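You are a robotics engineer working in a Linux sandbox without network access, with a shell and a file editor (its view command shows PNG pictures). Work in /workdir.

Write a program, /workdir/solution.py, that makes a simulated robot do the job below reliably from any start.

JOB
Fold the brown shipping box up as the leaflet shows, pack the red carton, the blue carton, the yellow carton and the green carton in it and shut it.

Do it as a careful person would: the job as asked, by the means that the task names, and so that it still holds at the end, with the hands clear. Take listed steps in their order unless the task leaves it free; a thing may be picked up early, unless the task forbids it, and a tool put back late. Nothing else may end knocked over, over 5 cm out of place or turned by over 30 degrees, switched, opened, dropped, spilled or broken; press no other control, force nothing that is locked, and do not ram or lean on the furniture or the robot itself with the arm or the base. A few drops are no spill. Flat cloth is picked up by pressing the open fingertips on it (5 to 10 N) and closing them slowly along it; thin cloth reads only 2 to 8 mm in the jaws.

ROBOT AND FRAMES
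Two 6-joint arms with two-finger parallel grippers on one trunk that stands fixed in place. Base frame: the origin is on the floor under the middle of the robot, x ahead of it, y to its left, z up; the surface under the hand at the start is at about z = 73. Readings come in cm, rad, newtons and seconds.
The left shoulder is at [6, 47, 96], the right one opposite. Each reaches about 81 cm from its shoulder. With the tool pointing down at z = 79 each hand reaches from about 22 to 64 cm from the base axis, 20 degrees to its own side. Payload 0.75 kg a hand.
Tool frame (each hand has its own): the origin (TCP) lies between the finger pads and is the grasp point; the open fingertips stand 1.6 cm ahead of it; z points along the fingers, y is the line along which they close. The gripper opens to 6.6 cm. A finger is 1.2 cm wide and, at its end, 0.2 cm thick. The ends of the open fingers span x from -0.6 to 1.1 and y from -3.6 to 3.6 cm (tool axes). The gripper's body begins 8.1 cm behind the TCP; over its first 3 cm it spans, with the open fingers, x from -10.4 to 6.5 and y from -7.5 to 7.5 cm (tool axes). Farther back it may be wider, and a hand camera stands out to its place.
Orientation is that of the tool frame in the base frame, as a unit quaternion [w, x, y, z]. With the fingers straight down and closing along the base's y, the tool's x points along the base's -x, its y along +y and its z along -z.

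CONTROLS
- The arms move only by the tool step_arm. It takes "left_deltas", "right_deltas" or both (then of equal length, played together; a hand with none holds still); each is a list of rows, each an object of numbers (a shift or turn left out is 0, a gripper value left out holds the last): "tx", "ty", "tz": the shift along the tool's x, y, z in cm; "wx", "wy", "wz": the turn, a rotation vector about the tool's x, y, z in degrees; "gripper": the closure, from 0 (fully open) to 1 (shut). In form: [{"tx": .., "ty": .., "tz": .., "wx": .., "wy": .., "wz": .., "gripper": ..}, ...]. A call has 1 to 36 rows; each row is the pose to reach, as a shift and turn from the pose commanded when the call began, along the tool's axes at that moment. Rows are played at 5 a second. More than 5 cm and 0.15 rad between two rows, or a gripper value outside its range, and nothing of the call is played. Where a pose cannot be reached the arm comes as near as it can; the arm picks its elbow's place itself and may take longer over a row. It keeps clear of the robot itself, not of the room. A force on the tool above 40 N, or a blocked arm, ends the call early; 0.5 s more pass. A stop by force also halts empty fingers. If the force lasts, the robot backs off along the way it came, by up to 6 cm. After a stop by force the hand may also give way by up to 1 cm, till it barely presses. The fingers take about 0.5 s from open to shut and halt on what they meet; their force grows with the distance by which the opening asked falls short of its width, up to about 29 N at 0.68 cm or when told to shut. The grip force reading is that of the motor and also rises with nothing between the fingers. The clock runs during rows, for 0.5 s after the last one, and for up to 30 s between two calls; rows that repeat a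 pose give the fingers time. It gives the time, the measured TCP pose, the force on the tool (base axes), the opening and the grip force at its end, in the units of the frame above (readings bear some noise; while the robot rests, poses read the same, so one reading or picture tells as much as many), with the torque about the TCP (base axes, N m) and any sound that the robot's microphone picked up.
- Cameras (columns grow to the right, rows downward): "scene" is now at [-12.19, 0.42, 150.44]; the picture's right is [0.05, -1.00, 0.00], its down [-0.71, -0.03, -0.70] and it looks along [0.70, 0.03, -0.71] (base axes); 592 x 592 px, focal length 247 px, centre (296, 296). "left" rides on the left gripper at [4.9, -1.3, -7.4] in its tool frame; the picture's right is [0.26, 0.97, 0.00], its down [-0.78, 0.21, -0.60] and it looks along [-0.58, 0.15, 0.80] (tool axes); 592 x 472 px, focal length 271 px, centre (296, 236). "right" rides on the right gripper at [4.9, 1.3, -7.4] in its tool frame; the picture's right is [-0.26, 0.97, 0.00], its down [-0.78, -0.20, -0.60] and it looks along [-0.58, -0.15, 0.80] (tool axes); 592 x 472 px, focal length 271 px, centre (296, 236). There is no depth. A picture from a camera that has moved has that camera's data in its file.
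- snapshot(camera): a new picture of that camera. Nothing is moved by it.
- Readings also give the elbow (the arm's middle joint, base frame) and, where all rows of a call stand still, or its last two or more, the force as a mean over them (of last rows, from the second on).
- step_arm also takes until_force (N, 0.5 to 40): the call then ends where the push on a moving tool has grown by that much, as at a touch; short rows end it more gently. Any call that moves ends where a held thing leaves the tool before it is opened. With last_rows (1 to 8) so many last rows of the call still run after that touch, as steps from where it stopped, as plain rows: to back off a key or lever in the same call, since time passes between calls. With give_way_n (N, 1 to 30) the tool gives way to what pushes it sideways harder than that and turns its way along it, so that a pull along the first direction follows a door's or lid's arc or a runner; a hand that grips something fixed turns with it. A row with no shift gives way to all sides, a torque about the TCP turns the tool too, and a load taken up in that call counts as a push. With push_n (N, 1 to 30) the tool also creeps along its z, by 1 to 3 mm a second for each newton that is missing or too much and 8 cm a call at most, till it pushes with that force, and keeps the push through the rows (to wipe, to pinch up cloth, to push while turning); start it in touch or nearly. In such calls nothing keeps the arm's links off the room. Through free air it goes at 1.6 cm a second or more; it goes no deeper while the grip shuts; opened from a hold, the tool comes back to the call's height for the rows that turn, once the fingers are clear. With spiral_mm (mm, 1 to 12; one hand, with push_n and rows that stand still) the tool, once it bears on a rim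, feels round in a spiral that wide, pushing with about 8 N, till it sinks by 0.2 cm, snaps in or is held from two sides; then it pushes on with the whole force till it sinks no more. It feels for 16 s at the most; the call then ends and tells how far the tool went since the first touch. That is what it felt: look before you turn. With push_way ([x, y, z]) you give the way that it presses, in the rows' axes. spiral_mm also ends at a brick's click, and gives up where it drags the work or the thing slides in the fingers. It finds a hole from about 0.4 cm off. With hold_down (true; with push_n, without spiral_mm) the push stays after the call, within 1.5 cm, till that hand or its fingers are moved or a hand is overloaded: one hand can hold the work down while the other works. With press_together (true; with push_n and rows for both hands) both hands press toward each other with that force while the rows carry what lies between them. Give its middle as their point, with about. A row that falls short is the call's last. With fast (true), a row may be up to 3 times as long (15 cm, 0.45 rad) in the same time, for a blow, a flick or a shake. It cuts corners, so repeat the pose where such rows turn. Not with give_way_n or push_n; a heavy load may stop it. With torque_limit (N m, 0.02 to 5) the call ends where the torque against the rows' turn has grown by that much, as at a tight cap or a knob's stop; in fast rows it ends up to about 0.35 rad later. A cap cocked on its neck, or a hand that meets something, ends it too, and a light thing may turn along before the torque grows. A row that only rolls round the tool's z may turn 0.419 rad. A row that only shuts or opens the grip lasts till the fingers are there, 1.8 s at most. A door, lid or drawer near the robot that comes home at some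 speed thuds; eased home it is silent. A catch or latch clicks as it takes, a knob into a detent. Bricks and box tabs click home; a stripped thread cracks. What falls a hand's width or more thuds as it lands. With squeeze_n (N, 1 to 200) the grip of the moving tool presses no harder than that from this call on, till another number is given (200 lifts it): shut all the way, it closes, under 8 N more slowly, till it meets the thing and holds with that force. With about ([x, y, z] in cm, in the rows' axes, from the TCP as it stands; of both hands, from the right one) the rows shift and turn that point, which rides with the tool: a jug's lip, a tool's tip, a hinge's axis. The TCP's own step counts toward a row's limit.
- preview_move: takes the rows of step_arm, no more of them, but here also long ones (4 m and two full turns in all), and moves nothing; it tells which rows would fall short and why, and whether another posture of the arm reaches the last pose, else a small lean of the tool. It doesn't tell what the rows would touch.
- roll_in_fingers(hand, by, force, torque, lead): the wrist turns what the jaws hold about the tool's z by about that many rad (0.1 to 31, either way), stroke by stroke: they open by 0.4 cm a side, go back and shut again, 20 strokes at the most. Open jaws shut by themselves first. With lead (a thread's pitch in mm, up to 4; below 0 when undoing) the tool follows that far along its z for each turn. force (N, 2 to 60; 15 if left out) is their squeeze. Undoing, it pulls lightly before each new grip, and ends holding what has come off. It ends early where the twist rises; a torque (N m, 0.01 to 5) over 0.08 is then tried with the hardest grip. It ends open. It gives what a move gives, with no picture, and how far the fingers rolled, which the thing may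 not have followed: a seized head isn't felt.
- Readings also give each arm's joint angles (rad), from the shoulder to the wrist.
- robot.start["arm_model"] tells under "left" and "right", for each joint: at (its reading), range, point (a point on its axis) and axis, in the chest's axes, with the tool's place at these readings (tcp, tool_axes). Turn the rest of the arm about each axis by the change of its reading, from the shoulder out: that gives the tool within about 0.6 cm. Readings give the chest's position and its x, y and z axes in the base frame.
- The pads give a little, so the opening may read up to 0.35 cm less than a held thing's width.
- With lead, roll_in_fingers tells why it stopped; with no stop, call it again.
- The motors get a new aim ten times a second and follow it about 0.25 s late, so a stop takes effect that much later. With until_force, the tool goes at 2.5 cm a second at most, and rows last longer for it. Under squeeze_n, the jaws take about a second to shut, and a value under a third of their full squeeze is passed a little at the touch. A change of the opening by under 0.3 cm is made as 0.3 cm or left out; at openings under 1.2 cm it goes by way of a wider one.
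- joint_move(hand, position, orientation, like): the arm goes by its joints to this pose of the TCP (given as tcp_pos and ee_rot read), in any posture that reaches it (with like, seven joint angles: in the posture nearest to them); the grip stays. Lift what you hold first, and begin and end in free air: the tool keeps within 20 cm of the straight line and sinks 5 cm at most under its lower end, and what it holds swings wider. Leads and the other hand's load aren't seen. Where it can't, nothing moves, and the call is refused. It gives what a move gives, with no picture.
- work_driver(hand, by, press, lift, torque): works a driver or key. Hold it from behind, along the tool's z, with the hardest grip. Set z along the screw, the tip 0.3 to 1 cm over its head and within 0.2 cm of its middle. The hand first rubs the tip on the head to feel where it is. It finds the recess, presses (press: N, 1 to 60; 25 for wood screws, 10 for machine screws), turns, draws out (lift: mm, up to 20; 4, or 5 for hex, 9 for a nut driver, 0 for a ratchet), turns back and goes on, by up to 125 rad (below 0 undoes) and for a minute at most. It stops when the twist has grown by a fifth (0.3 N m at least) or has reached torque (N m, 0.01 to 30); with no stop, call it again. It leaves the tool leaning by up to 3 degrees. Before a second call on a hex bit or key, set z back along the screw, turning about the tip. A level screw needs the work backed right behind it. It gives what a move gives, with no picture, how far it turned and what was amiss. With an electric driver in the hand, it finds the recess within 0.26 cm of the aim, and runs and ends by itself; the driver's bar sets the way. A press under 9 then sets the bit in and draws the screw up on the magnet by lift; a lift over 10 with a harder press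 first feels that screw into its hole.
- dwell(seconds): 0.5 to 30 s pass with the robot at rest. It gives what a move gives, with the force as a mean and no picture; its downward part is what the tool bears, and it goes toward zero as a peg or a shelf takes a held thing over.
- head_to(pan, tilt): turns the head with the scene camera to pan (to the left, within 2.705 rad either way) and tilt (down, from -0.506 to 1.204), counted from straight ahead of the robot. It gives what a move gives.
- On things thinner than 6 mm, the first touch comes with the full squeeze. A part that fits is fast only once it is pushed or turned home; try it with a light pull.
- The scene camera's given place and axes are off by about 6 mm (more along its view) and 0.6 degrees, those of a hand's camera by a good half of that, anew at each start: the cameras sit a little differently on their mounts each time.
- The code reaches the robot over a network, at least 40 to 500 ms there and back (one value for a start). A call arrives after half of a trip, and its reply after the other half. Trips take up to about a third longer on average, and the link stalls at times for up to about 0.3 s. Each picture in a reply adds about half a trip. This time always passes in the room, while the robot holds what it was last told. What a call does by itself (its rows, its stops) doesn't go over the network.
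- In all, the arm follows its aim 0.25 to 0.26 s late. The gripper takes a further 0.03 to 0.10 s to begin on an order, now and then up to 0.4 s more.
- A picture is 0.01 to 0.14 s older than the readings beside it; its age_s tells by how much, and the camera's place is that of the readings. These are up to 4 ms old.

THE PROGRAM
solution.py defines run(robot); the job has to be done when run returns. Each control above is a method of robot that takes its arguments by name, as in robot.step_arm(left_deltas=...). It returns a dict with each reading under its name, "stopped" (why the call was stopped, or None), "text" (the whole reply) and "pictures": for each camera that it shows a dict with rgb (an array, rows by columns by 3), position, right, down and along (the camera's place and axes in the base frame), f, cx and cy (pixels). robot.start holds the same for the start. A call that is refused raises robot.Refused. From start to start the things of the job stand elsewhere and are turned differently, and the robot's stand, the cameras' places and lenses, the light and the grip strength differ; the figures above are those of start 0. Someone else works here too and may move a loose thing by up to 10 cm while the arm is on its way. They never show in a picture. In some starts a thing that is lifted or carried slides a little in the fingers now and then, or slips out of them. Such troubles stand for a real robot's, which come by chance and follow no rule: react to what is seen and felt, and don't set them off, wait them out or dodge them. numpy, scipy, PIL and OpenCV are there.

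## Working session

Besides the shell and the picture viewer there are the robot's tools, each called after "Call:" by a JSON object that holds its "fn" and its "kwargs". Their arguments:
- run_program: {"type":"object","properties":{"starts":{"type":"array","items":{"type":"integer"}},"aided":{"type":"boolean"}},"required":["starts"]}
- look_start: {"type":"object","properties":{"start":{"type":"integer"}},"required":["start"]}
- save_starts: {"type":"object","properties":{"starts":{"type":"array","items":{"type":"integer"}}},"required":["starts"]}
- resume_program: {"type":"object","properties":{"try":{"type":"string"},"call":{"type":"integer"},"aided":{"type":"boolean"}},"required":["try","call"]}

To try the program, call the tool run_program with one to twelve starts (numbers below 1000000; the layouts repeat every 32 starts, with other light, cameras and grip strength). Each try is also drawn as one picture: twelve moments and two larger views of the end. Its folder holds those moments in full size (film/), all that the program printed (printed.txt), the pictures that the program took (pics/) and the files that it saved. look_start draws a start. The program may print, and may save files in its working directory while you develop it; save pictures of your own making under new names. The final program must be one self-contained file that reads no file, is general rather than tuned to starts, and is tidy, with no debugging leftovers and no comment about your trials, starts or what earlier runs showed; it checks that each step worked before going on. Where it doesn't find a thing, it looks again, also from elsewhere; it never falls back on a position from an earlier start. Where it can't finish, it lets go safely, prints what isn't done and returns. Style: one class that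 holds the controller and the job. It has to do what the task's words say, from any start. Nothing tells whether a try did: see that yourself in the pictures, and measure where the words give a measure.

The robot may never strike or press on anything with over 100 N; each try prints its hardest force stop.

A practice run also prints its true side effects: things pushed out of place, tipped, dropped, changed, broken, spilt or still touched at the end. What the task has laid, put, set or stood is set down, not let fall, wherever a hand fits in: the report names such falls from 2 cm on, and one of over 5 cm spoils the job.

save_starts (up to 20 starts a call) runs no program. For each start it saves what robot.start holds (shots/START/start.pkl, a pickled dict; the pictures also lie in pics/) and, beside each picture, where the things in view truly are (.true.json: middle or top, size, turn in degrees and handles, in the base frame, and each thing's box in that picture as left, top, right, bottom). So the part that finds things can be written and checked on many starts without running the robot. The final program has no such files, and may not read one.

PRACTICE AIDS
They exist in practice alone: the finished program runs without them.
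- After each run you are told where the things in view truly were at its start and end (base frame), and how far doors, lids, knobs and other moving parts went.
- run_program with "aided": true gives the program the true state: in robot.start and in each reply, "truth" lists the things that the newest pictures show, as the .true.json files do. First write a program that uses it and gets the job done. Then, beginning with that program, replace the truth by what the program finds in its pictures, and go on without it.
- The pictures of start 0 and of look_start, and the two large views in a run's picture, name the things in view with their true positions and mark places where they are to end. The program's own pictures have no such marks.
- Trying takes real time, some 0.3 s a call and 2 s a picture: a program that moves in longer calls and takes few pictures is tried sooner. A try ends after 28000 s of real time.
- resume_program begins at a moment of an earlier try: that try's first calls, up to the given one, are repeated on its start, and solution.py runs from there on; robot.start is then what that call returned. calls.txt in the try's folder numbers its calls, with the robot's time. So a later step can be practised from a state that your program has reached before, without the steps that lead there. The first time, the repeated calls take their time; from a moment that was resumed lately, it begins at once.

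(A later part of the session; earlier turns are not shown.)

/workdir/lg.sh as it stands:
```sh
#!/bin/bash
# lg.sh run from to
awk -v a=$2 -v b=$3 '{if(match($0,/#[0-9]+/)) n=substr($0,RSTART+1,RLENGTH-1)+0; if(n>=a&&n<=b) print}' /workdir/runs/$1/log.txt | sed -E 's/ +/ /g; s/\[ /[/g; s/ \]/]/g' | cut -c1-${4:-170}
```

```bash
cd /workdir && cat src/3eye.py src/4look.py
```

```text
    # Pictures

    def camera_mount(self, hand):
        picture = self.robot.start["pictures"][hand]
        tip, tool = self.forward(hand, self.joints(hand))[:2]
        return (picture["position"] - tip) @ tool, tool.T @ frame(picture["along"], np.array(picture["right"]))

    @staticmethod
    def white_balance(picture):
        """Gains that give the table its usual green."""
        ground = np.array([(x, y, TABLE) for x in range(28, 58) for y in range(-45, 46)]) - picture["position"]
        local = ground @ np.column_stack([picture["right"], picture["down"], picture["along"]])
        centre = np.array([picture["cx"], picture["cy"]])
        pixels = local[:, :2] / np.maximum(local[:, 2:], 1) * picture["f"]
        columns, rows = (pixels[(abs(pixels) < centre - 1).all(1)] + centre).astype(int).T
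        colours = cv2.blur(picture["rgb"], (5, 5))[rows, columns].astype(float)
        colours = colours[(abs(colours.sum(1) - 360) < 180) & (colours[:, 0] < 0.97 * colours[:, 1])]
        return TABLE_COLOUR / np.median(colours / colours[:, 1:2], 0) if len(colours) > 50 else np.ones(3)

    def develop(self, name, picture):
        """A picture with what is needed to measure in it; its card image is 1 on card and -1 on the table."""
        rgb = cv2.GaussianBlur((picture["rgb"] * self.balance[name]).astype(np.float32), (0, 0), 0.7)
        total = rgb.sum(2)
        hue = (rgb[..., 0] - rgb[..., 1]) / (total + 30)
        card = (hue + np.interp(total, (540, 700), (0, 0.02))) * np.interp(total, (500, 600, 680), (20, 35, 70))
        shot = SimpleNamespace(name=name, rgb=rgb, card=np.clip(card, -1.3, 1.3).astype(np.float32), f=picture["f"],
                               centre=np.array([picture["cx"], picture["cy"]]) - 0.5)
        if name == "scene":
            shot.mount = np.array(picture["position"]), frame(picture["along"], np.array(picture["right"]))
            return shot
        shot.mount, shot.joints, shot.gap = self.mount[name], self.joints(name), self.width(name)
        tip, tool = self.forward(name, shot.joints + self.state[OFFSET[name]])[:2]
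        view, fingers = self.view(shot, self.state), np.zeros(total.shape, np.uint8)
        for side in (1, -1):
            pixels = view.project(tip + ((FINGER + shot.gap / 2 * Y) * [1, side, 1]) @ tool.T)
            cv2.fillConvexPoly(fingers, cv2.convexHull(pixels.astype(np.int32)), 1)
        shot.card[cv2.dilate(fingers, np.ones((7, 7))) > 0] = 0
        return shot

    def snap(self, name):
        return self.develop(name, self.robot.snapshot(camera=name)["pictures"][name])

    def view(self, shot, state):
        """Where the camera was, and the twist by which each unknown moves it."""
        (place, axes), twists = shot.mount, np.zeros((len(state), 6))
        if shot.name in HANDS:
            tip, tool, jacobian = self.forward(shot.name, shot.joints + state[OFFSET[shot.name]])
            place, axes = tip + tool @ place, tool @ axes
            twists[OFFSET[shot.name]] = twist(jacobian[3:].T, tip) + np.hstack([np.zeros((6, 3)), jacobian[:3].T])
        error = state[MOUNT[shot.name]] + state[JITTER]
        place, axes = place + axes @ error[:3], axes @ turn(error[3:])
        twists[MOUNT[shot.name]] = twists[JITTER] = np.vstack([np.hstack([np.zeros((3, 3)), axes.T]),
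                                                               twist(axes.T, place)])

        def project(points):
            local = (points - place) @ axes
            return local[..., :2] / np.maximum(local[..., 2:], 0.5) * shot.f + shot.centre

        return SimpleNamespace(place=place, axes=axes, twists=twists, project=project)

    def solids(self, state):
        """The pieces of card as (panel, corners) in the base frame, and the twist by which each unknown moves them."""
        origin, axes = self.box_frame(state[PLACE])
        frames = panel_frames({name: state[k] for name, k in ANGLE.items()})
        twists = np.zeros((len(state), 6))
        twists[PLACE] = [0, 0, 0, 1, 0, 0], [0, 0, 0, 0, self.mirror, 0], twist(np.radians(self.mirror) * Z, origin)
        for name, k in ANGLE.items():
            panel, (rotation, shift) = PANELS[name], frames[name]
            twists[k] = twist(np.radians(self.mirror) * axes @ rotation @ np.cross(panel.out, Z),
                              origin + axes @ (rotation @ [*panel.hinge, CARD / 2] + shift))
        return [(name, origin + (prism(piece, CARD) @ frames[name][0].T + frames[name][1]) @ axes.T)
                for name, panel in PANELS.items() for piece in panel.pieces], twists

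    @staticmethod
    def cover(solids, project, shape):
        mask = np.zeros(shape, np.uint8)
        for _, corners in solids:
            cv2.fillConvexPoly(mask, cv2.convexHull((project(corners) * 16).astype(np.int32)), 1, shift=4)
        return mask

    def box_outline(self, shot, view, state):
        """Points on the box's silhouette, their tangents, and the twists and signs by which the unknowns move them."""
        solids, twists = self.solids(state)
        points, tangents, signs = [], [], []
        for name, corners in solids:
            sign = np.zeros(len(state))
            sign[:PLACE.start], sign[PLACE], sign[[ANGLE[crease] for crease in lineage(name)]] = -1, 1, 1
            ring = corners[cv2.convexHull(view.project(corners).astype(np.float32), returnPoints=False)[:, 0]]
            for start, end in zip(ring, np.roll(ring, -1, 0)):
                length = np.linalg.norm(end - start)
                for along in np.arange(0.3, length - 0.2, 0.4):
                    points.append(start + (end - start) * along / length)
                    tangents.append((end - start) / length)
                    signs.append(sign)
        points, tangents, signs = np.array(points), np.array(tangents), np.array(signs)
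        pixels, normals = self.normals(view, points, tangents)
        mask = self.cover(solids, view.project, shot.card.shape)
        free = ~self.sample(mask, pixels, normals, np.array([2, 3.5, 5])).any(1)
        free &= ((points - view.place) @ view.axes[:, 2] > 4) & (abs(pixels - shot.centre) < shot.centre - 3).all(1)
        return points[free], tangents[free], twists + view.twists, signs[free]

    def finger_outline(self, shot, view, state):
        tip, tool = self.forward(shot.name, shot.joints + state[OFFSET[shot.name]])[:2]
        points, tangents = [], []
        for side in (1, -1):
            corners = tip + ((FINGER_OUTLINE + shot.gap / 2 * Y) * [1, side, 1]) @ tool.T
            for start, end in zip(corners, corners[1:]):
                points.extend(start + share * (end - start) for share in np.linspace(0.15, 0.85, 10))
                tangents.extend([unit(end - start) * -side] * 10)
        signs = np.zeros((len(points), len(state)))
        signs[:, MOUNT[shot.name]] = -1
        return np.array(points), np.array(tangents), view.twists, signs

    @staticmethod
    def normals(view, points, tangents):
        pixels = view.project(points)
        ahead = view.project(points + 0.01 * tangents) - pixels
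        return pixels, ahead[:, ::-1] * [1, -1] / (np.linalg.norm(ahead, axis=1)[:, None] + 1e-9)

    @staticmethod
    def sample(image, pixels, normals, steps):
        grid = (pixels[:, None] + steps[:, None] * normals[:, None]).astype(np.float32)
        return cv2.remap(image, grid[..., 0], grid[..., 1], cv2.INTER_LINEAR)

    def edges(self, image, is_edge, pixels, normals, reach):
        """How far along each normal, within reach, the image steps down; NaN where it does not."""
        steps = np.arange(-np.ceil(reach.max()) - 4, reach.max() + 5, 0.5)
        line = self.sample(image, pixels, normals, steps)
        drop, steps = line[:, 4:-8] - line[:, 8:-4], steps[6:-6]
        merit = drop * is_edge(line[:, :-12], line[:, 12:]) * np.maximum(0, 1 - (steps / (reach[:, None] + 0.5)) ** 4)
        best, rows = np.clip(merit.argmax(1), 1, len(steps) - 2), np.arange(len(line))
        before, peak, after = (drop[rows, best + k] for k in (-1, 0, 1))
        fine = np.clip((before - after) / np.minimum(before - 2 * peak + after, -1e-6) / 4, -0.5, 0.5)
        return np.where(merit.max(1) > 0, steps[best] + fine, np.nan)

    def match(self, shot, state, outline, image, is_edge, reaches):
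        """An iterated Kalman update that draws an outline onto the image's edges, starting from a guess."""
        prior = np.linalg.inv(self.spread)
        fit = SimpleNamespace(state=state, spread=self.spread, support=0, conflict=0)
        for limit in reaches:
            view = self.view(shot, fit.state)
            points, tangents, twists, signs = outline(shot, view, fit.state)
            if len(points) < 5:
                break
            pixels, normals = self.normals(view, points, tangents)
            scale = shot.f / ((points - view.place) @ view.axes[:, 2])
            slope = np.c_[normals, -(normals * (pixels - shot.centre)).sum(1) / shot.f] @ view.axes.T * scale[:, None]
            jacobian = np.hstack([np.cross(points, slope), slope]) @ twists.T * signs
            doubt = np.sqrt((jacobian @ self.spread * jacobian).sum(1))
            reach = np.minimum(limit * scale, 4 * doubt) + 1.5
            offsets = self.edges(image, is_edge, pixels, normals, reach)
            found = ~np.isnan(offsets)
            jacobian, offsets, noise = jacobian[found], offsets[found], (0.2 + reach / 6)[found]
            step = np.zeros(len(state))
            for wide in (3, 2, 1, 1):
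                weight = 1 / (1 + ((offsets - jacobian @ step) / (wide * noise)) ** 2) / (3 * noise) ** 2
                fit.spread = np.linalg.inv(prior + jacobian.T @ (jacobian * weight[:, None]))
                step = fit.spread @ (jacobian.T @ (weight * offsets) - prior @ (fit.state - self.state))
            fit.state = fit.state + step
            fit.support = int((abs(offsets - jacobian @ step) < 1.5 * noise).sum())
            inside, outside = self.sample(shot.card, pixels, normals, np.array([-4, 4])).T
            fit.conflict = int((((inside < -0.6) & (outside < -0.6)) | ((inside > 0.6) & (outside > 0.6))).sum())
        return fit

    def accept(self, fit):
        self.state, self.spread = fit.state, (fit.spread + fit.spread.T) / 2
        self.state[JITTER], self.spread[JITTER], self.spread[:, JITTER] = 0, 0, 0
        self.loosen(JITTER, FIRST_DOUBT[JITTER])

    def loosen(self, where, doubt):
        added = np.zeros(len(self.state))
        added[where] = np.square(doubt)
        self.spread += np.diag(added)

    def expect(self, name, angle, doubt=6):
        """Sets what a crease's angle should be after it was worked on."""
        self.state[ANGLE[name]], self.spread[ANGLE[name]], self.spread[:, ANGLE[name]] = angle, 0, 0
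        self.loosen(ANGLE[name], doubt)

    def match_fingers(self, shot):
        """Finds how a hand's camera sits on its mount from where it sees the fingertips."""
        fit = self.match(shot, self.state.copy(), self.finger_outline, -shot.rgb.mean(2),
                         lambda inside, outside: (inside > 0.6 * outside) & (inside > -110) & (inside > outside + 20),
                         (0.9, 0.6, 0.35, 0.2, 0.1, 0.05, 0.02))
        if fit.support >= 30:
            self.accept(fit)

    def match_box(self, shot, state):
        return self.match(shot, state, self.box_outline, shot.card,
                          lambda inside, outside: (inside > 0.4) & (outside < -0.4), (2.5, 1.6, 1, 0.6, 0.35, 0.2, 0.15))

    def search(self, shot, state, span, turns):
        """The place, within a span and these turns of a guess, where the box's silhouette covers the most card."""
        view, size = self.view(shot, state), 42
        centre = self.box_frame(state[PLACE])[0]
        steps = np.arange(-size - span, size + span + 1)
        ground = centre + np.dstack([*np.meshgrid(steps, steps), np.zeros((len(steps),) * 2)])
        pixels = view.project(ground).astype(np.float32)
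        seen = cv2.remap(np.sign(shot.card) * (abs(shot.card) > 0.5), pixels[..., 0], pixels[..., 1], cv2.INTER_LINEAR)

        def shadow(corners):
            stretch = (view.place[2] - TABLE) / np.maximum(view.place[2] - corners[:, 2:], 2)
            return (view.place + (corners - view.place) * stretch - centre)[:, :2] + size

        results = []
        for degrees in turns:
            guess = state.copy()
            guess[PLACE] += 0, 0, degrees
            mask = self.cover(self.solids(guess)[0], shadow, (2 * size + 1,) * 2)
            pattern = 2.0 * mask - cv2.dilate(mask, np.ones((7, 7)))
            _, score, _, (x, y) = cv2.minMaxLoc(cv2.matchTemplate(seen, pattern.astype(np.float32), cv2.TM_CCORR))
            guess[PLACE] += x - span, self.mirror * (y - span), 0
            results.append((score, guess))
        return max(results, key=lambda result: result[0])

    def scan(self, shots, state, name):
        """The state with the angle of one crease at which the silhouette covers the most card."""
        views, results = [self.view(shot, state) for shot in shots], []
        for angle in [state[ANGLE[name]], *range(-36 if "ear" in name else 0, 112, 4)]:
            guess = state.copy()
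            guess[ANGLE[name]] = angle
            solids = self.solids(guess)[0]
            area = sum(shot.card[self.cover(solids, view.project, shot.card.shape) > 0].sum()
                       * ((view.place[2] - TABLE) / shot.f) ** 2 for shot, view in zip(shots, views))
            results.append((area - abs(angle - state[ANGLE[name]]) / 30, guess))
        return max(results, key=lambda result: result[0])[1]

    # Looking for the box

    def viewing(self, hand, eye, target, toward):
        """The pose with the hand's camera at eye, mounted toward a direction, and the target clear of the fingers."""
        (origin, axes), (place, mount) = self.box_frame(), self.mount[hand]
        tool = frame(axes @ np.subtract(target, eye), axes @ toward) @ frame(mount @ [0, -0.28, 1], X).T
        return self.to_box(Pose(origin + axes @ eye - tool @ place, tool))

    def take_view(self, hand, target, eye, towards=(-X, X)):
        """Brings the hand's camera as near to eye as it gets."""
        home = self.to_box(Pose(self.model[hand].points[0], np.eye(3))).tip - eye
        poses = [self.viewing(hand, eye + nearer * unit(home * [0.3, 1, 0]), target, toward)
                 for nearer in (0, 5, 10, 15, 21) for toward in (*towards, -self.own_side(hand))]
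        self.travel(hand, self.choose(hand, lambda pose: [pose], poses, 0.1))

    @staticmethod
    def is_sound(fit):
        return fit.support >= 35 and fit.conflict <= 3 + 0.15 * fit.support

    def match_creases(self, shot, state, creases):
        """Fits the box where these creases may have any angle."""
        spread = self.spread.copy()
        for name in creases:
            state = self.scan([shot], state, name)
            self.loosen(ANGLE[name], 3 + abs(state[ANGLE[name]] - self.angle(name)))
        fit, self.spread = self.match_box(shot, state), spread
        return fit

    def measure(self, shot, *creases, span=12):
        """Measures the box in a picture, with a search if it is not where expected; tells if it was found.

        A bend at the lid's crease looks much like one at the back wall's, so several are tried.
        """
        spread = self.spread.copy()
        bends = np.outer((0, 20, -20, 45, -45) if "lid" in creases else (0,), np.eye(len(spread))[ANGLE["lid"]])
        for searching in (False, True):
            state = self.state.copy()
            if searching:
                self.loosen(PLACE, np.array([0.4, 0.4, 1.2]) * span)
                state = self.search(shot, state, span, np.arange(-3, 3.1, 1 / 3) * span)[1]
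            fits = [self.match_creases(shot, guess, creases) for guess in state + bends if guess[ANGLE["lid"]] > -12]
            fit = max(fits, key=lambda fit: fit.support - 2 * fit.conflict)
            if self.is_sound(fit):
                self.accept(fit)
                return True
        self.spread = spread
        return False

    def observe(self, camera, *creases, span=12):
        return self.measure(self.snap(camera), *creases, span=span)

    def survey(self, hand, *creases, x=0, y=0):
        """Measures the box from above after it was touched, from elsewhere too if need be."""
        self.loosen(PLACE, (0.6, 0.6, 2))
        self.loosen(slice(PLACE.stop, None), 0.3 + 1.5 * (abs(self.state[PLACE.stop:]) > 5))
        eye = y * Y + 34 * Z + ("lid" in creases) * (12 * X + 6 * Y)
        for aside in (np.zeros(3), 7 * Y + 5 * Z, -7 * Y + 5 * Z):
            self.take_view(hand, x * X + y * Y, eye + aside)
            shot = self.snap(hand)
            if self.measure(shot, *creases):
                for name in set(creases) & set(SIDE_WALLS):
                    self.gauge_wall(shot, name)
                return
            self.park(hand)
            self.observe("scene", *creases, span=16)
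        raise RuntimeError("the box is not seen")

    def gauge_wall(self, shot, name):
        """A low side wall takes a second view, as its edge hardly moves in the first; a steep one may bend its ears."""
        if self.angle(name) > 70:
            self.measure(shot, *(ear for ear in CREASES if PANELS[ear].parent == name))
        elif self.angle(name) < 55:
            self.take_view(shot.name, 5 * PANELS[name].out, 16 * X + 30 * Z)
            shots = self.snap(shot.name), shot
            self.expect(name, self.scan(shots, self.state, name)[ANGLE[name]])
            for shot in shots:
                self.measure(shot)

    def approach(self, hand, way, options, enough=0.2, neighbour=None):
        """Chooses how to go about a way, travels to its first pose and checks from there that the box has stayed."""
        option = self.choose(hand, way, options, enough, neighbour)
        self.travel(hand, way(option)[0])
        for camera in (hand, "scene"):
            self.loosen(PLACE, (0.12, 0.12, 0.3))
            fit = self.match_box(self.snap(camera), self.state.copy())
            if fit.conflict > 10 + 0.5 * fit.support:
                raise RuntimeError("the box is not where it was")
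            self.accept(fit)
            if fit.support >= 20:
                break
        return option

    def find_blank(self, shot):
        """Finds the flat blank anywhere on the table, with its lid to either side."""
        found = []
        for self.mirror in (1, -1):
            self.state[PLACE] = 42, 0, 180
            found.append((*self.search(shot, self.state, 28, range(-88, 89, 4)), self.mirror))
        _, self.state, self.mirror = max(found, key=lambda result: result[0])
        self.fore, self.rear = HANDS[::self.mirror]
        fit = self.match_box(shot, self.state.copy())
        if self.is_sound(fit):
            self.accept(fit)
        return self.is_sound(fit)

    def look_round(self, hand):
        """Feeds the filter with views of the flat blank from several postures, and tells how many were of use."""
        own, used = self.own_side(hand), 0
        middle = 7 * Y + 8 * own
        for target, eye, toward in ((0 * X, 36 * Z, X), (0 * X, 4 * own + 34 * Z, -X),
                                    (6 * own, 6 * own + 27 * Z, -own), (-4 * X, 5 * X + 16 * own + 27 * Z, own),
                                    (4 * X, -10 * X + 9 * own + 28 * Z, X), (0 * X, 10 * X + 28 * Z, -X + own)):
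            self.take_view(hand, middle + target, middle + eye, (toward,))
            shot = self.snap(hand)
            self.match_fingers(shot)
            fit = self.match_box(shot, self.search(shot, self.state, 8, range(-9, 10, 3))[1])
            if self.is_sound(fit):
                self.accept(fit)
                used += 1
        self.park(hand)
        return used

    def calibrate(self):
        """Learns the errors of both arms and all cameras from the flat blank, and again if it was moved meanwhile."""
        for hand in HANDS:
            self.park(hand)
        for _ in range(3):
            self.state, self.spread = np.zeros(len(FIRST_DOUBT)), np.diag(FIRST_DOUBT ** 2)
            for hand in HANDS:
                self.match_fingers(self.develop(hand, self.robot.start["pictures"][hand]))
            before = self.snap("scene")
            if not self.find_blank(before) and not any(self.find_blank(self.snap(hand)) for hand in HANDS):
                raise RuntimeError("the flat box is not seen")
            if all(self.look_round(hand) >= 3 for hand in HANDS) and all(
                    self.is_sound(self.match_box(shot, self.state.copy())) for shot in (before, self.snap("scene"))):
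                return
        raise RuntimeError("the views of the flat box do not agree")

    # Looking for the cartons

    def spot_carton(self, shot, name):
        """The best match of a carton in a picture, as (overlap, (x, y, yaw) in the base frame)."""
        red, green, blue = shot.rgb.transpose(2, 0, 1)
        colour = {"red": np.minimum(red - green, red - 2 * green + blue) / 0.3,
                  "blue": (blue - np.maximum(red, green)) / 0.17,
                  "yellow": np.minimum(2 * green - red - blue, 0.6 * (red - blue)) / 0.2,
                  "green": np.minimum(green - red, 1.6 * (green - blue)) / 0.28}[name]
        mask = (colour > shot.rgb.max(2) + 20).astype(np.uint8)
        mask = cv2.morphologyEx(mask, cv2.MORPH_CLOSE, np.ones((3, 3) if shot.name == "scene" else (7, 7)))
        view, (length, width, height) = self.view(shot, self.state), CARTONS[name]
        corners = prism(whole([(length / 2, -width / 2), (length / 2, width / 2)]), height)
        best = 0, None
        for contour in cv2.findContours(mask, cv2.RETR_EXTERNAL, cv2.CHAIN_APPROX_NONE)[0]:
            blob = cv2.convexHull((contour + np.array([[-0.4, 0], [0.4, 0], [0, -0.4], [0, 0.4]]))
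                                  .reshape(-1, 2).astype(np.float32))
            ray = view.axes @ [*(contour[:, 0].mean(0) - shot.centre) / shot.f, 1]
            x, y, _ = view.place + ray * (TABLE + height / 2 - view.place[2]) / min(ray[2], -0.01)

            def mismatch(place, blob=blob):
                outline = cv2.convexHull(view.project(corners @ about(Z, 20 * place[2]).T + [*place[:2], TABLE])
                                         .astype(np.float32))
                shared = cv2.intersectConvexConvex(outline, blob)[0]
                return 1 - shared / (cv2.contourArea(outline) + cv2.contourArea(blob) - shared)

            if len(contour) < 12 or not (15 < x < 78 and abs(y) < 68):
                continue
            guess = min((np.array([x, y, yaw / 20]) for yaw in range(0, 180, 15)), key=mismatch)
            if mismatch(guess) < 0.6:
                result = minimize(mismatch, guess, method="Nelder-Mead", options=dict(
                    initial_simplex=guess + 0.4 * np.eye(4, 3), xatol=0.02, fatol=0.002))
                if 1 - result.fun > best[0]:
                    best = 1 - result.fun, result.x * [1, 1, 20]
        return best

    def note_cartons(self, shot, names, least=0.72):
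        """Notes the places of those cartons that a picture shows, and gives their names."""
        matches = {name: self.spot_carton(shot, name) for name in names}
        seen = {name: place for name, (overlap, place) in matches.items() if overlap > least}
        self.cartons.update(seen)
        return set(seen)

    def find_cartons(self, names):
        missing = set(names) - self.note_cartons(self.snap("scene"), names)
        for x, y in ((42, 34), (56, 28), (32, 42), (40, 12), (56, 44)):
            for hand in HANDS:
                if missing and hand not in self.holding:
                    target = self.to_box(Pose(np.array([x, y if hand == "left" else -y, TABLE]), np.eye(3))).tip
                    self.take_view(hand, target, target + 34 * Z + (x - 40) / 2 * X, (X, -X))
                    missing -= self.note_cartons(self.snap(hand), missing, 0.66)
                    self.park(hand)
        if missing:
            raise RuntimeError(f"the {missing.pop()} carton is not seen")
```

```bash
cd /workdir && ./lg.sh 081_start25 408 450 200; echo ------; ./lg.sh 081_start7 382 408 200
```

```text
 #408 L2 [-0.16 -19.55 5.14] e[-0.16 0.04 0.06] F[2. -1. 1.] w5.9/0 | [39.9 1.3 177.] t0 fr=44 nW=86 nfe=90 nbe=90 fW=87 ffe=90 fbe=89
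 #409 snap left | [39.9 1.3 177.] t0 fr=44 nW=86 nfe=90 nbe=90 fW=87 ffe=90 fbe=89
 fit left 38/1 d[-0.04 -0.05 0.02] dq0.03
 -> err [-0.46 0.24 0.15] nbe=85/90 ffe=87/90
 #410 L16 [-0.01 -10.36 6.7] e[-0.01 0.13 -0.08] F[4. -3. 3.] w5.9/0 | [39.9 1.3 177.] t0 fr=87 top=4 in=3 nW=86 nfe=90 nbe=90 fW=87 ffe=90 fbe=89
 #411 L20 [0.19 -7.04 1.71] e[0.19 0.16 -0.41] F[3. -2. 6.] w2.3/2 | [39.9 1.3 177.] t0 fr=89 top=98 in=59 nW=90 nfe=90 nbe=90 fW=90 ffe=90 fbe=89
 #412 L2 [0.21 -6.92 1.69] e[0.21 0.18 -0.03] F[8. -6. 4.] w2.4/4 | [39.9 1.3 177.] t0 fr=89 top=97 in=59 nW=90 nfe=90 nbe=90 fW=90 ffe=90 fbe=89
 #413 L2 [0.14 -7.19 1.8] e[0.14 0.11 0.07] F[0. -0. -2.] w1.6/24 | [39.9 1.3 177.] t0 fr=90 top=75 in=93 nW=88 nfe=91 nbe=90 fW=89 ffe=90 fbe=89
 #414 L13 [0.16 -7.48 1.81] e[0.16 0.27 -0.06] F[3. -1. 2.] w1.0/25 | [39.9 1.3 177.] t0 fr=90 top=70 in=109 nW=88 nfe=90 nbe=90 fW=88 ffe=90 fbe=89
 #415 L5 [0.18 -7.51 1.84] e[0.18 0.29 0.04] F[4. -3. 2.] w0.8/33 | [39.9 1.3 177.] t0 fr=90 top=71 in=109 nW=88 nfe=90 nbe=90 fW=88 ffe=90 fbe=89
 > let_go left right
 #416 L3 [0.11 -7.71 1.77] e[0.11 0.09 -0.03] F[5. -3. 1.] w3.9/0 | [39.9 1.3 177.] t0 fr=90 top=70 in=109 nW=88 nfe=90 nbe=90 fW=88 ffe=90 fbe=89
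 #417 L3 [0.08 -7.68 7.69] e[0.08 0.12 -0.11] F[1. 0. -3.] w3.9/0 | [39.9 1.3 177.] t0 fr=90 top=70 in=109 nW=88 nfe=90 nbe=90 fW=88 ffe=90 fbe=89
 #418 R6 [-0.08 2.93 0.49] e[-0.04 -0.03 -0.15] F[1. 0. 4.] w3.9/0 | [39.7 1.3 177.] t0 fr=52 top=51 in=63 nW=88 nfe=88 nbe=90 fW=89 ffe=89 fbe=89
 #419 R3 [-0.1 4.89 6.36] e[-0.07 -0.02 0.04] F[-3. -4. -3.] w4.0/0 | [39.6 1.3 177.] t0 fr=52 top=51 in=63 nW=86 nfe=88 nbe=88 fW=87 ffe=89 fbe=87
 #420 L12 [10.96 -30.98 18.83] e[-0.03 -0.03 -0.17] F[-4. 3. 0.] w6.6/0 | [39.6 1.3 177.] t0 fr=52 top=51 in=63 nW=86 nfe=88 nbe=88 fW=87 ffe=89 fbe=87
 #421 R1 [-0.08 5.13 7.83] e[-0.05 0.22 -0.17] F[2. 1. -4.] w4.0/0 | [39.6 1.3 177.] t0 fr=52 top=51 in=63 nW=86 nfe=88 nbe=88 fW=87 ffe=89 fbe=87
 #422 R11 [7.68 35.04 19.15] e[-0.03 0.07 0.15] F[-4. -4. 1.] w6.6/0 | [39.6 1.3 177.] t0 fr=52 top=51 in=63 nW=86? nfe=88 nbe=88 fW=87? ffe=89? fbe=87?
 > survey left front inner
 #423 L13 [1.18 0.33 23.71] e[0.12 -0.01 -0.16] F[4. -9. -2.] w6.6/0 | [39.6 1.3 177.] t0 fr=52 top=51 in=63 nW=86 nfe=88 nbe=88 fW=87? ffe=89 fbe=87
 #424 snap left | [39.6 1.3 177.] t0 fr=52 top=51 in=63 nW=86 nfe=88 nbe=88 fW=87? ffe=89 fbe=87
 fit left 231/4 d[-0.17 -0.1 0.26] dq0.01
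 -> err [-0.33 0.14 0.41] top=85/51 in=95/63 nbe=84/88
@@ 424 rolling the front wall | err [-0.33 0.14 0.41] top=85/51 in=95/63 nbe=84/88
> roll_front
 > hold_down right 3 2
 > let_go left right
 #425 L13 [10.56 -31.05 18.99] e[-0.14 0.07 -0.01] F[-3. 3. 1.] w6.6/0 | [39.6 1.3 177.] t0 fr=52 top=51 in=63 nW=86? nfe=88 nbe=88 fW=87? ffe=89? fbe=87?
 > approach right 0.12
 option (38, 1) 0.39
 #426 R11 [0.12 2.94 8.45] e[0.12 -0.06 -0.19] F[4. 4. 1.] w2.0/0 | [39.6 1.3 177.] t0 fr=52 top=51 in=63 nW=86 nfe=88 nbe=88 fW=87 ffe=89 fbe=87
 #427 snap right | [39.6 1.3 177.] t0 fr=52 top=51 in=63 nW=86 nfe=88 nbe=88 fW=87 ffe=89 fbe=87
 fit right 44/0 d[-0.02 0.05 -0.1] dq0.03
 -> err [-0.35 0.19 0.31] fr=54/52 top=85/51 in=95/63 nbe=84/88
 #428 R13 [0.12 2.95 0.38] e[0.12 -0.05 -0.26] F[-2. -4. 19.] w2.0/0 | [39.7 1.4 177.] t0 fr=52 top=51 in=63 nW=86 nfe=88 nbe=88 fW=87 ffe=89 fbe=87
 > approach left
 option (0, 1) 0.35
 #429 L13 [-0.14 -19.01 7.86] e[-0.14 -0.08 -0.14] F[4. -2. 2.] w5.9/0 | [39.6 1.4 177.] t0 fr=52 top=51 in=63 nW=86 nfe=88 nbe=88 fW=87 ffe=89 fbe=87
 #430 L1 [-0.17 -19.01 5.92] e[-0.17 -0.08 0.02] F[1. -0. 1.] w5.9/0 | [39.6 1.4 177.] t0 fr=52 top=51 in=63 nW=86 nfe=88 nbe=88 fW=87 ffe=89 fbe=87
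 #431 snap left | [39.6 1.4 177.] t0 fr=52 top=51 in=63 nW=86 nfe=88 nbe=88 fW=87 ffe=89 fbe=87
 fit left 74/1 d[-0.03 -0.03 0.08] dq0.03
 -> err [-0.38 0.06 0.39] top=85/51 in=95/63 nbe=84/88
 #432 L16 [0.17 -10.28 6.71] e[0.16 0.21 -0.07] F[5. -3. 2.] w5.9/0 | [39.6 1.4 177.] t0 fr=52 top=51 in=63 nW=86 nfe=88 nbe=88 fW=87 ffe=89 fbe=87
 #433 L20 [-0.21 -6.21 5.23] e[-0.21 0.99 3.11] F[-1. -2. 7.] w3.3/1 | [39.7 1.2 177.] t0 fr=91 top=50 in=61 nW=86 nfe=98 nbe=88 fW=87 ffe=100 fbe=87
 !! 433 stopped in row 19 (left hand): the force on the tool passed its limit at 40 N (the readings are from after the stop); the commanded pose is now the me []
TROUBLE stopped in row 19 (left hand): the force on the tool passed its limit at 40 N (the readings are from after the stop); the commanded pose is now the measured one ['step', 'roll_front', 'go', 'm
TROUBLE stopped in row 19 (left hand): the force on the tool passed its limit at 40 N (the readings are from after the stop); the commanded pose is now the measured one
> let_go left right
 #434 L3 [-0.53 -6.33 5.31] e[-0.31 -0.12 0.08] F[-0. -1. -3.] w4.0/1 | [39.8 0.5 176.] t0 fr=78 top=50 in=61 nW=86 nfe=90 nbe=88 fW=87 ffe=90 fbe=87
 #435 L3 [-0.53 -6.96 12.36] e[-0.33 0.26 1.21] F[-1. 1. -3.] w4.0/0 | [39.8 0.5 176.] t0 fr=52 top=50 in=61 nW=86 nfe=90 nbe=88 fW=87 ffe=90 fbe=87
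 #436 R3 [-0.16 3.15 0.5] e[-0.11 0.14 0.03] F[-0. -0. -3.] w4.0/0 | [39.3 0.5 177.] t0 fr=52 top=50 in=61 nW=86 nfe=90 nbe=88 fW=87 ffe=90 fbe=87
 #437 R3 [-0.34 4.51 7.32] e[-0.31 -0.44 1.16] F[-4. -4. -3.] w4.0/0 | [39.3 0.5 177.] t0 fr=52 top=50 in=61 nW=86 nfe=90 nbe=88 fW=87 ffe=90 fbe=87
 #438 | [39.3 0.5 177.] t0 fr=52 top=50 in=61 nW=86 nfe=90 nbe=88 fW=87 ffe=90 fbe=87
 #439 L12 [10.68 -31.15 18.95] e[0.04 -0.06 -0.05] F[-3. 3. -0.] w6.6/0 | [39.3 0.5 177.] t0 fr=52 top=50 in=61 nW=86 nfe=90 nbe=88 fW=87 ffe=90 fbe=87
 #440 R1 [-0.27 4.78 9.03] e[-0.24 -0.17 1.03] F[2. 0. -2.] w4.0/0 | [39.3 0.5 177.] t0 fr=52 top=50 in=61 nW=86 nfe=90 nbe=88 fW=87 ffe=90 fbe=87
 #441 | [39.3 0.5 177.] t0 fr=52 top=50 in=61 nW=86 nfe=90 nbe=88 fW=87 ffe=90 fbe=87
 #442 R11 [7.53 34.96 19.15] e[-0.12 0.11 0.15] F[-4. -2. -1.] w6.6/0 | [39.3 0.5 177.] t0 fr=52 top=50 in=61 nW=86? nfe=90 nbe=88 fW=87? ffe=90? fbe=87?
#443 snap scene | [39.3 0.5 177.] t0 fr=52 top=50 in=61 nW=86? nfe=90 nbe=88? fW=87? ffe=90? fbe=87
 fit scene 383/2 d[-0.06 -0.1 -0.17] dq0.02
 -> err [-0.14 0.86 0.22] top=85/50 in=95/61 nbe=84/88 ffe=87/90
> survey left front inner
 #444 L21 [0.35 2.94 23.82] e[0.01 0. -0.04] F[5. -7. -2.] w6.6/0 | [39.3 0.5 177.] t0 fr=52? top=50 in=61 nW=86 nfe=90 nbe=88? fW=87 ffe=90 fbe=87
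 #445 snap left | [39.3 0.5 177.] t0 fr=52? top=50? in=61 nW=86 nfe=90 nbe=88 fW=87 ffe=90 fbe=87
 fit left 181/2 d[-0.24 -0.73 -0.75] dq0.00
 -> err [-0.38 0.13 -0.53] top=85/50 in=95/61 nbe=83/88 ffe=87/90
#446 L21 [10.89 -31.85 19.09] e[-0. -0.09 0.09] F[-4. 2. 0.] w6.6/0 | [39.3 0.5 177.] t0 fr=52 top=50? in=61 nW=86? nfe=90 nbe=88 fW=87? ffe=90? fbe=87
@@ 446 rolling the front wall | err [-0.38 0.13 -0.53] top=85/50 in=95/61 nbe=83/88 ffe=87/90
> roll_front
 > hold_down right 3 2
 > let_go left right
 > approach right 0.12
 option (38, 1) 0.41
 #447 R11 [-0.03 3.12 8.55] e[-0.03 0.12 -0.09] F[3. 4. 2.] w2.0/0 | [39.3 0.5 177.] t0 fr=52 top=50? in=61 nW=86 nfe=90 nbe=88 fW=87 ffe=90 fbe=87
 #448 snap right | [39.3 0.5 177.] t0 fr=52 top=50? in=61 nW=86 nfe=90 nbe=88 fW=87 ffe=90 fbe=87
 fit right 26/0 d[-0.05 0.06 -0.04] dq0.03
 -> err [-0.43 0.19 -0.57] top=84/50 in=95/61 nbe=83/88 ffe=87/90
 #449 R13 [0.05 2.89 0.46] e[0.05 -0.11 -0.18] F[0. -2. 21.] w2.0/0 | [39.3 0.5 177.] t0 fr=52 top=50? in=61 nW=86 nfe=90 nbe=88 fW=87 ffe=90 fbe=87
 > approach left
 option (0, 1) 0.35
 #450 L13 [-0.03 -19.06 7.86] e[-0.03 0. -0.14] F[3. -1. 3.] w6.0/0 | [39.3 0.5 177.] t0 fr=52 top=50? in=61 nW=86 nfe=90 nbe=88 fW=87 ffe=90 fbe=87
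------
 #382 snap right | [39.6 1.8 178.] t0 fr=45 nW=86 nfe=90 nbe=90 fW=86 ffe=89 fbe=89
 fit right 47/2 d[0.02 -0.03 0.15] dq0.01
 -> err [-0.11 -0.08 -0.47] nbe=86/90 ffe=101/89 fbe=84/89
 #383 R16 [0.04 -10.37 6.75] e[0.03 0.12 -0.02] F[5. -4. 2.] w6.0/0 | [39.6 1.8 178.] t0 fr=88 top=4 in=3 nW=86 nfe=90 nbe=90 fW=86 ffe=89 fbe=89
 #384 R20 [0.21 -7.2 1.67] e[0.21 -0. -0.45] F[4. -2. 5.] w2.4/2 | [39.6 1.8 178.] t0 fr=89 top=98 in=59 nW=91 nfe=90 nbe=90 fW=90 ffe=90 fbe=89
 #385 R2 [0.09 -6.95 1.84] e[0.09 0.15 0.13] F[8. -7. 4.] w2.5/5 | [39.6 1.8 178.] t0 fr=90 top=97 in=56 nW=90 nfe=90 nbe=90 fW=90 ffe=90 fbe=89
 #386 R2 [-0.01 -7.21 1.94] e[-0.01 0.09 0.21] F[-5. 4. 1.] w1.9/28 | [39.6 1.8 178.] t0 fr=90 top=88 in=72 nW=89 nfe=90 nbe=90 fW=89 ffe=90 fbe=89
 #387 R13 [0. -7.66 1.98] e[0. 0.09 0.11] F[7. -6. 4.] w1.0/33 | [39.6 1.8 178.] t0 fr=90 top=70 in=108 nW=88 nfe=90 nbe=90 fW=88 ffe=90 fbe=89
 #388 R5 [-0.02 -7.72 1.96] e[-0.02 0.08 0.16] F[5. -5. 3.] w0.8/31 | [39.6 1.8 178.] t0 fr=90 top=71 in=109 nW=88 nfe=90 nbe=90 fW=88 ffe=90 fbe=89
 > let_go left right
 #389 L6 [-0.14 3.01 0.58] e[-0.16 0.03 -0.06] F[3. 4. 2.] w3.9/0 | [39.5 1.8 177.] t0 fr=90 top=72 in=108 nW=88 nfe=90 nbe=90 fW=88 ffe=90 fbe=90
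 #390 L3 [0.09 5.03 6.27] e[0.06 0.1 -0.04] F[-4. -4. -3.] w3.9/0 | [39.5 1.8 177.] t0 fr=90 top=72 in=108 nW=88 nfe=90 nbe=88 fW=89 ffe=90 fbe=89
 #391 R3 [-0.05 -7.72 1.78] e[-0.05 0.08 -0.02] F[5. -6. 1.] w3.9/0 | [39.5 1.8 177.] t0 fr=90 top=74 in=105 nW=88 nfe=90 nbe=88 fW=89 ffe=90 fbe=89
 #392 R3 [0.08 -7.8 7.58] e[0.08 0. -0.22] F[1. -0. -2.] w3.9/0 | [39.5 1.8 177.] t0 fr=90 top=74 in=105 nW=88 nfe=90 nbe=88 fW=89 ffe=90 fbe=89
 #393 L1 [0.11 5.24 7.75] e[0.08 0.31 -0.25] F[1. 0. -4.] w3.9/0 | [39.5 1.8 177.] t0 fr=90 top=74 in=105 nW=88 nfe=90 nbe=88 fW=89 ffe=90 fbe=89
 #394 L11 [8.01 35.27 18.93] e[0.02 0.17 -0.07] F[-4. -2. 0.] w6.6/0 | [39.5 1.8 177.] t0 fr=90 top=74 in=105 nW=88 nfe=90 nbe=88 fW=89 ffe=90 fbe=89
 #395 R12 [10.83 -30.93 18.93] e[0. -0.09 -0.07] F[-5. 4. 0.] w6.6/0 | [39.5 1.8 177.] t0 fr=90 top=74 in=105 nW=88? nfe=90 nbe=88 fW=89? ffe=90? fbe=89?
 > survey right front inner
 #396 R13 [0.98 0.26 23.98] e[0.02 -0.08 -0.03] F[5. -10. -2.] w6.6/0 | [39.5 1.8 177.] t0 fr=90 top=74 in=105 nW=88 nfe=90 nbe=88 fW=89 ffe=90? fbe=89
 #397 snap right | [39.5 1.8 177.] t0 fr=90 top=74 in=105 nW=88 nfe=90 nbe=88 fW=89 ffe=90? fbe=89
 fit right 209/0 d[0.04 0.03 -0.67] dq0.00
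 -> err [0.03 -0.04 -0.13] top=85/74 in=95/105 nbe=85/88 ffe=101/90 fbe=84/89
> press_front
 > let_go left right
 #398 R13 [11.17 -30.67 18.96] e[-0.05 0. -0.04] F[-4. 3. 1.] w6.6/0 | [39.5 1.8 177.] t0 fr=90 top=74 in=105 nW=88? nfe=90 nbe=88 fW=89? ffe=90? fbe=89?
 > approach right
 option (0, 1) 0.45
 #399 R9 [0.01 -7.86 10.15] e[0.01 0.04 -0.] F[6. -6. -0.] w4.9/0 | [39.5 1.8 177.] t0 fr=90 top=74 in=105 nW=88 nfe=90 nbe=88 fW=89 ffe=90 fbe=89
 #400 snap right | [39.5 1.8 177.] t0 fr=90 top=74 in=105 nW=88 nfe=90 nbe=88 fW=89 ffe=90 fbe=89
 fit right 144/0 d[0. -0.08 -0.04] dq0.01
 -> err [0.03 -0.12 -0.18] top=85/74 in=95/105 nbe=85/88 ffe=101/90 fbe=85/89
 #401 R26 [0.14 -7.92 8.98] e[0.14 -0.01 -0.17] F[1. -1. -3.] w4.9/0 | [39.5 1.8 177.] t0 fr=89 top=90 in=89 nW=89 nfe=90 nbe=88 fW=89 ffe=90 fbe=89
 !! 401 ['heard: click, click']
> survey right front
 #402 R12 [1.03 0.32 24.02] e[0.06 -0.02 0.01] F[3. -7. -4.] w6.6/0 | [39.5 1.8 177.] t0 fr=89 top=90 in=89 nW=89 nfe=90 nbe=88 fW=89 ffe=90? fbe=89
 #403 snap right | [39.5 1.8 177.] t0 fr=89 top=90 in=89 nW=89 nfe=90 nbe=88 fW=89 ffe=90? fbe=89
 fit right 206/0 d[-0.12 0.08 -0.02] dq0.00
 -> err [-0.09 -0.05 -0.2] nbe=85/88 ffe=101/90 fbe=84/89
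== 403 folding the wings and the flap t=917 real 1280 | [39.5 1.8 177.] t0 fr=89 top=90 in=89 nW=89 nfe=90 nbe=88 fW=89 ffe=90? fbe=89
@@ 403 folding the far wing | err [-0.09 -0.05 -0.2] nbe=85/88 ffe=101/90 fbe=84/89
> fold_in_air far wing
 > lift_lid
 > let_go left right
 #404 R13 [11.21 -30.76 18.96] e[0.07 -0.08 -0.04] F[-5. 3. 0.] w6.6/0 | [39.5 1.8 177.] t0 fr=89 top=90 in=89 nW=89? nfe=90 nbe=88 fW=89? ffe=90? fbe=89?
 > grip_wall right [-0. -7.8 -0.] [1. 0. 0.]
 > approach right 0.14
 option (0, 1) 0.4
 #405 R12 [0.04 -7.87 7.98] e[0.04 -0.07 -0.02] F[6. -5. 0.] w4.0/0 | [39.5 1.8 177.] t0 fr=89 top=90 in=89 nW=89 nfe=90 nbe=88 fW=89 ffe=90 fbe=89
 #406 snap right | [39.5 1.8 177.] t0 fr=89 top=90 in=89 nW=89 nfe=90 nbe=88 fW=89 ffe=90 fbe=89
 fit right 45/0 d[-0.05 0.01 -0.1] dq0.00
 -> err [-0.14 -0.04 -0.3] nbe=85/88 ffe=101/90 fbe=84/89
 #407 R4 [0.15 -7.77 2.09] e[0.15 0.03 0.09] F[-2. 1. 2.] w4.0/0 | [39.5 1.8 177.] t0 fr=89 top=90 in=89 nW=89 nfe=90 nbe=88 fW=89 ffe=90 fbe=89
 #408 R1 [0.21 -7.82 1.89] e[0.21 -0.02 -0.11] F[1. -3. 4.] w0.9/33 | [39.5 2. 177.] t0 fr=90 top=90 in=90 nW=89 nfe=90 nbe=88 fW=89 ffe=90 fbe=89
```

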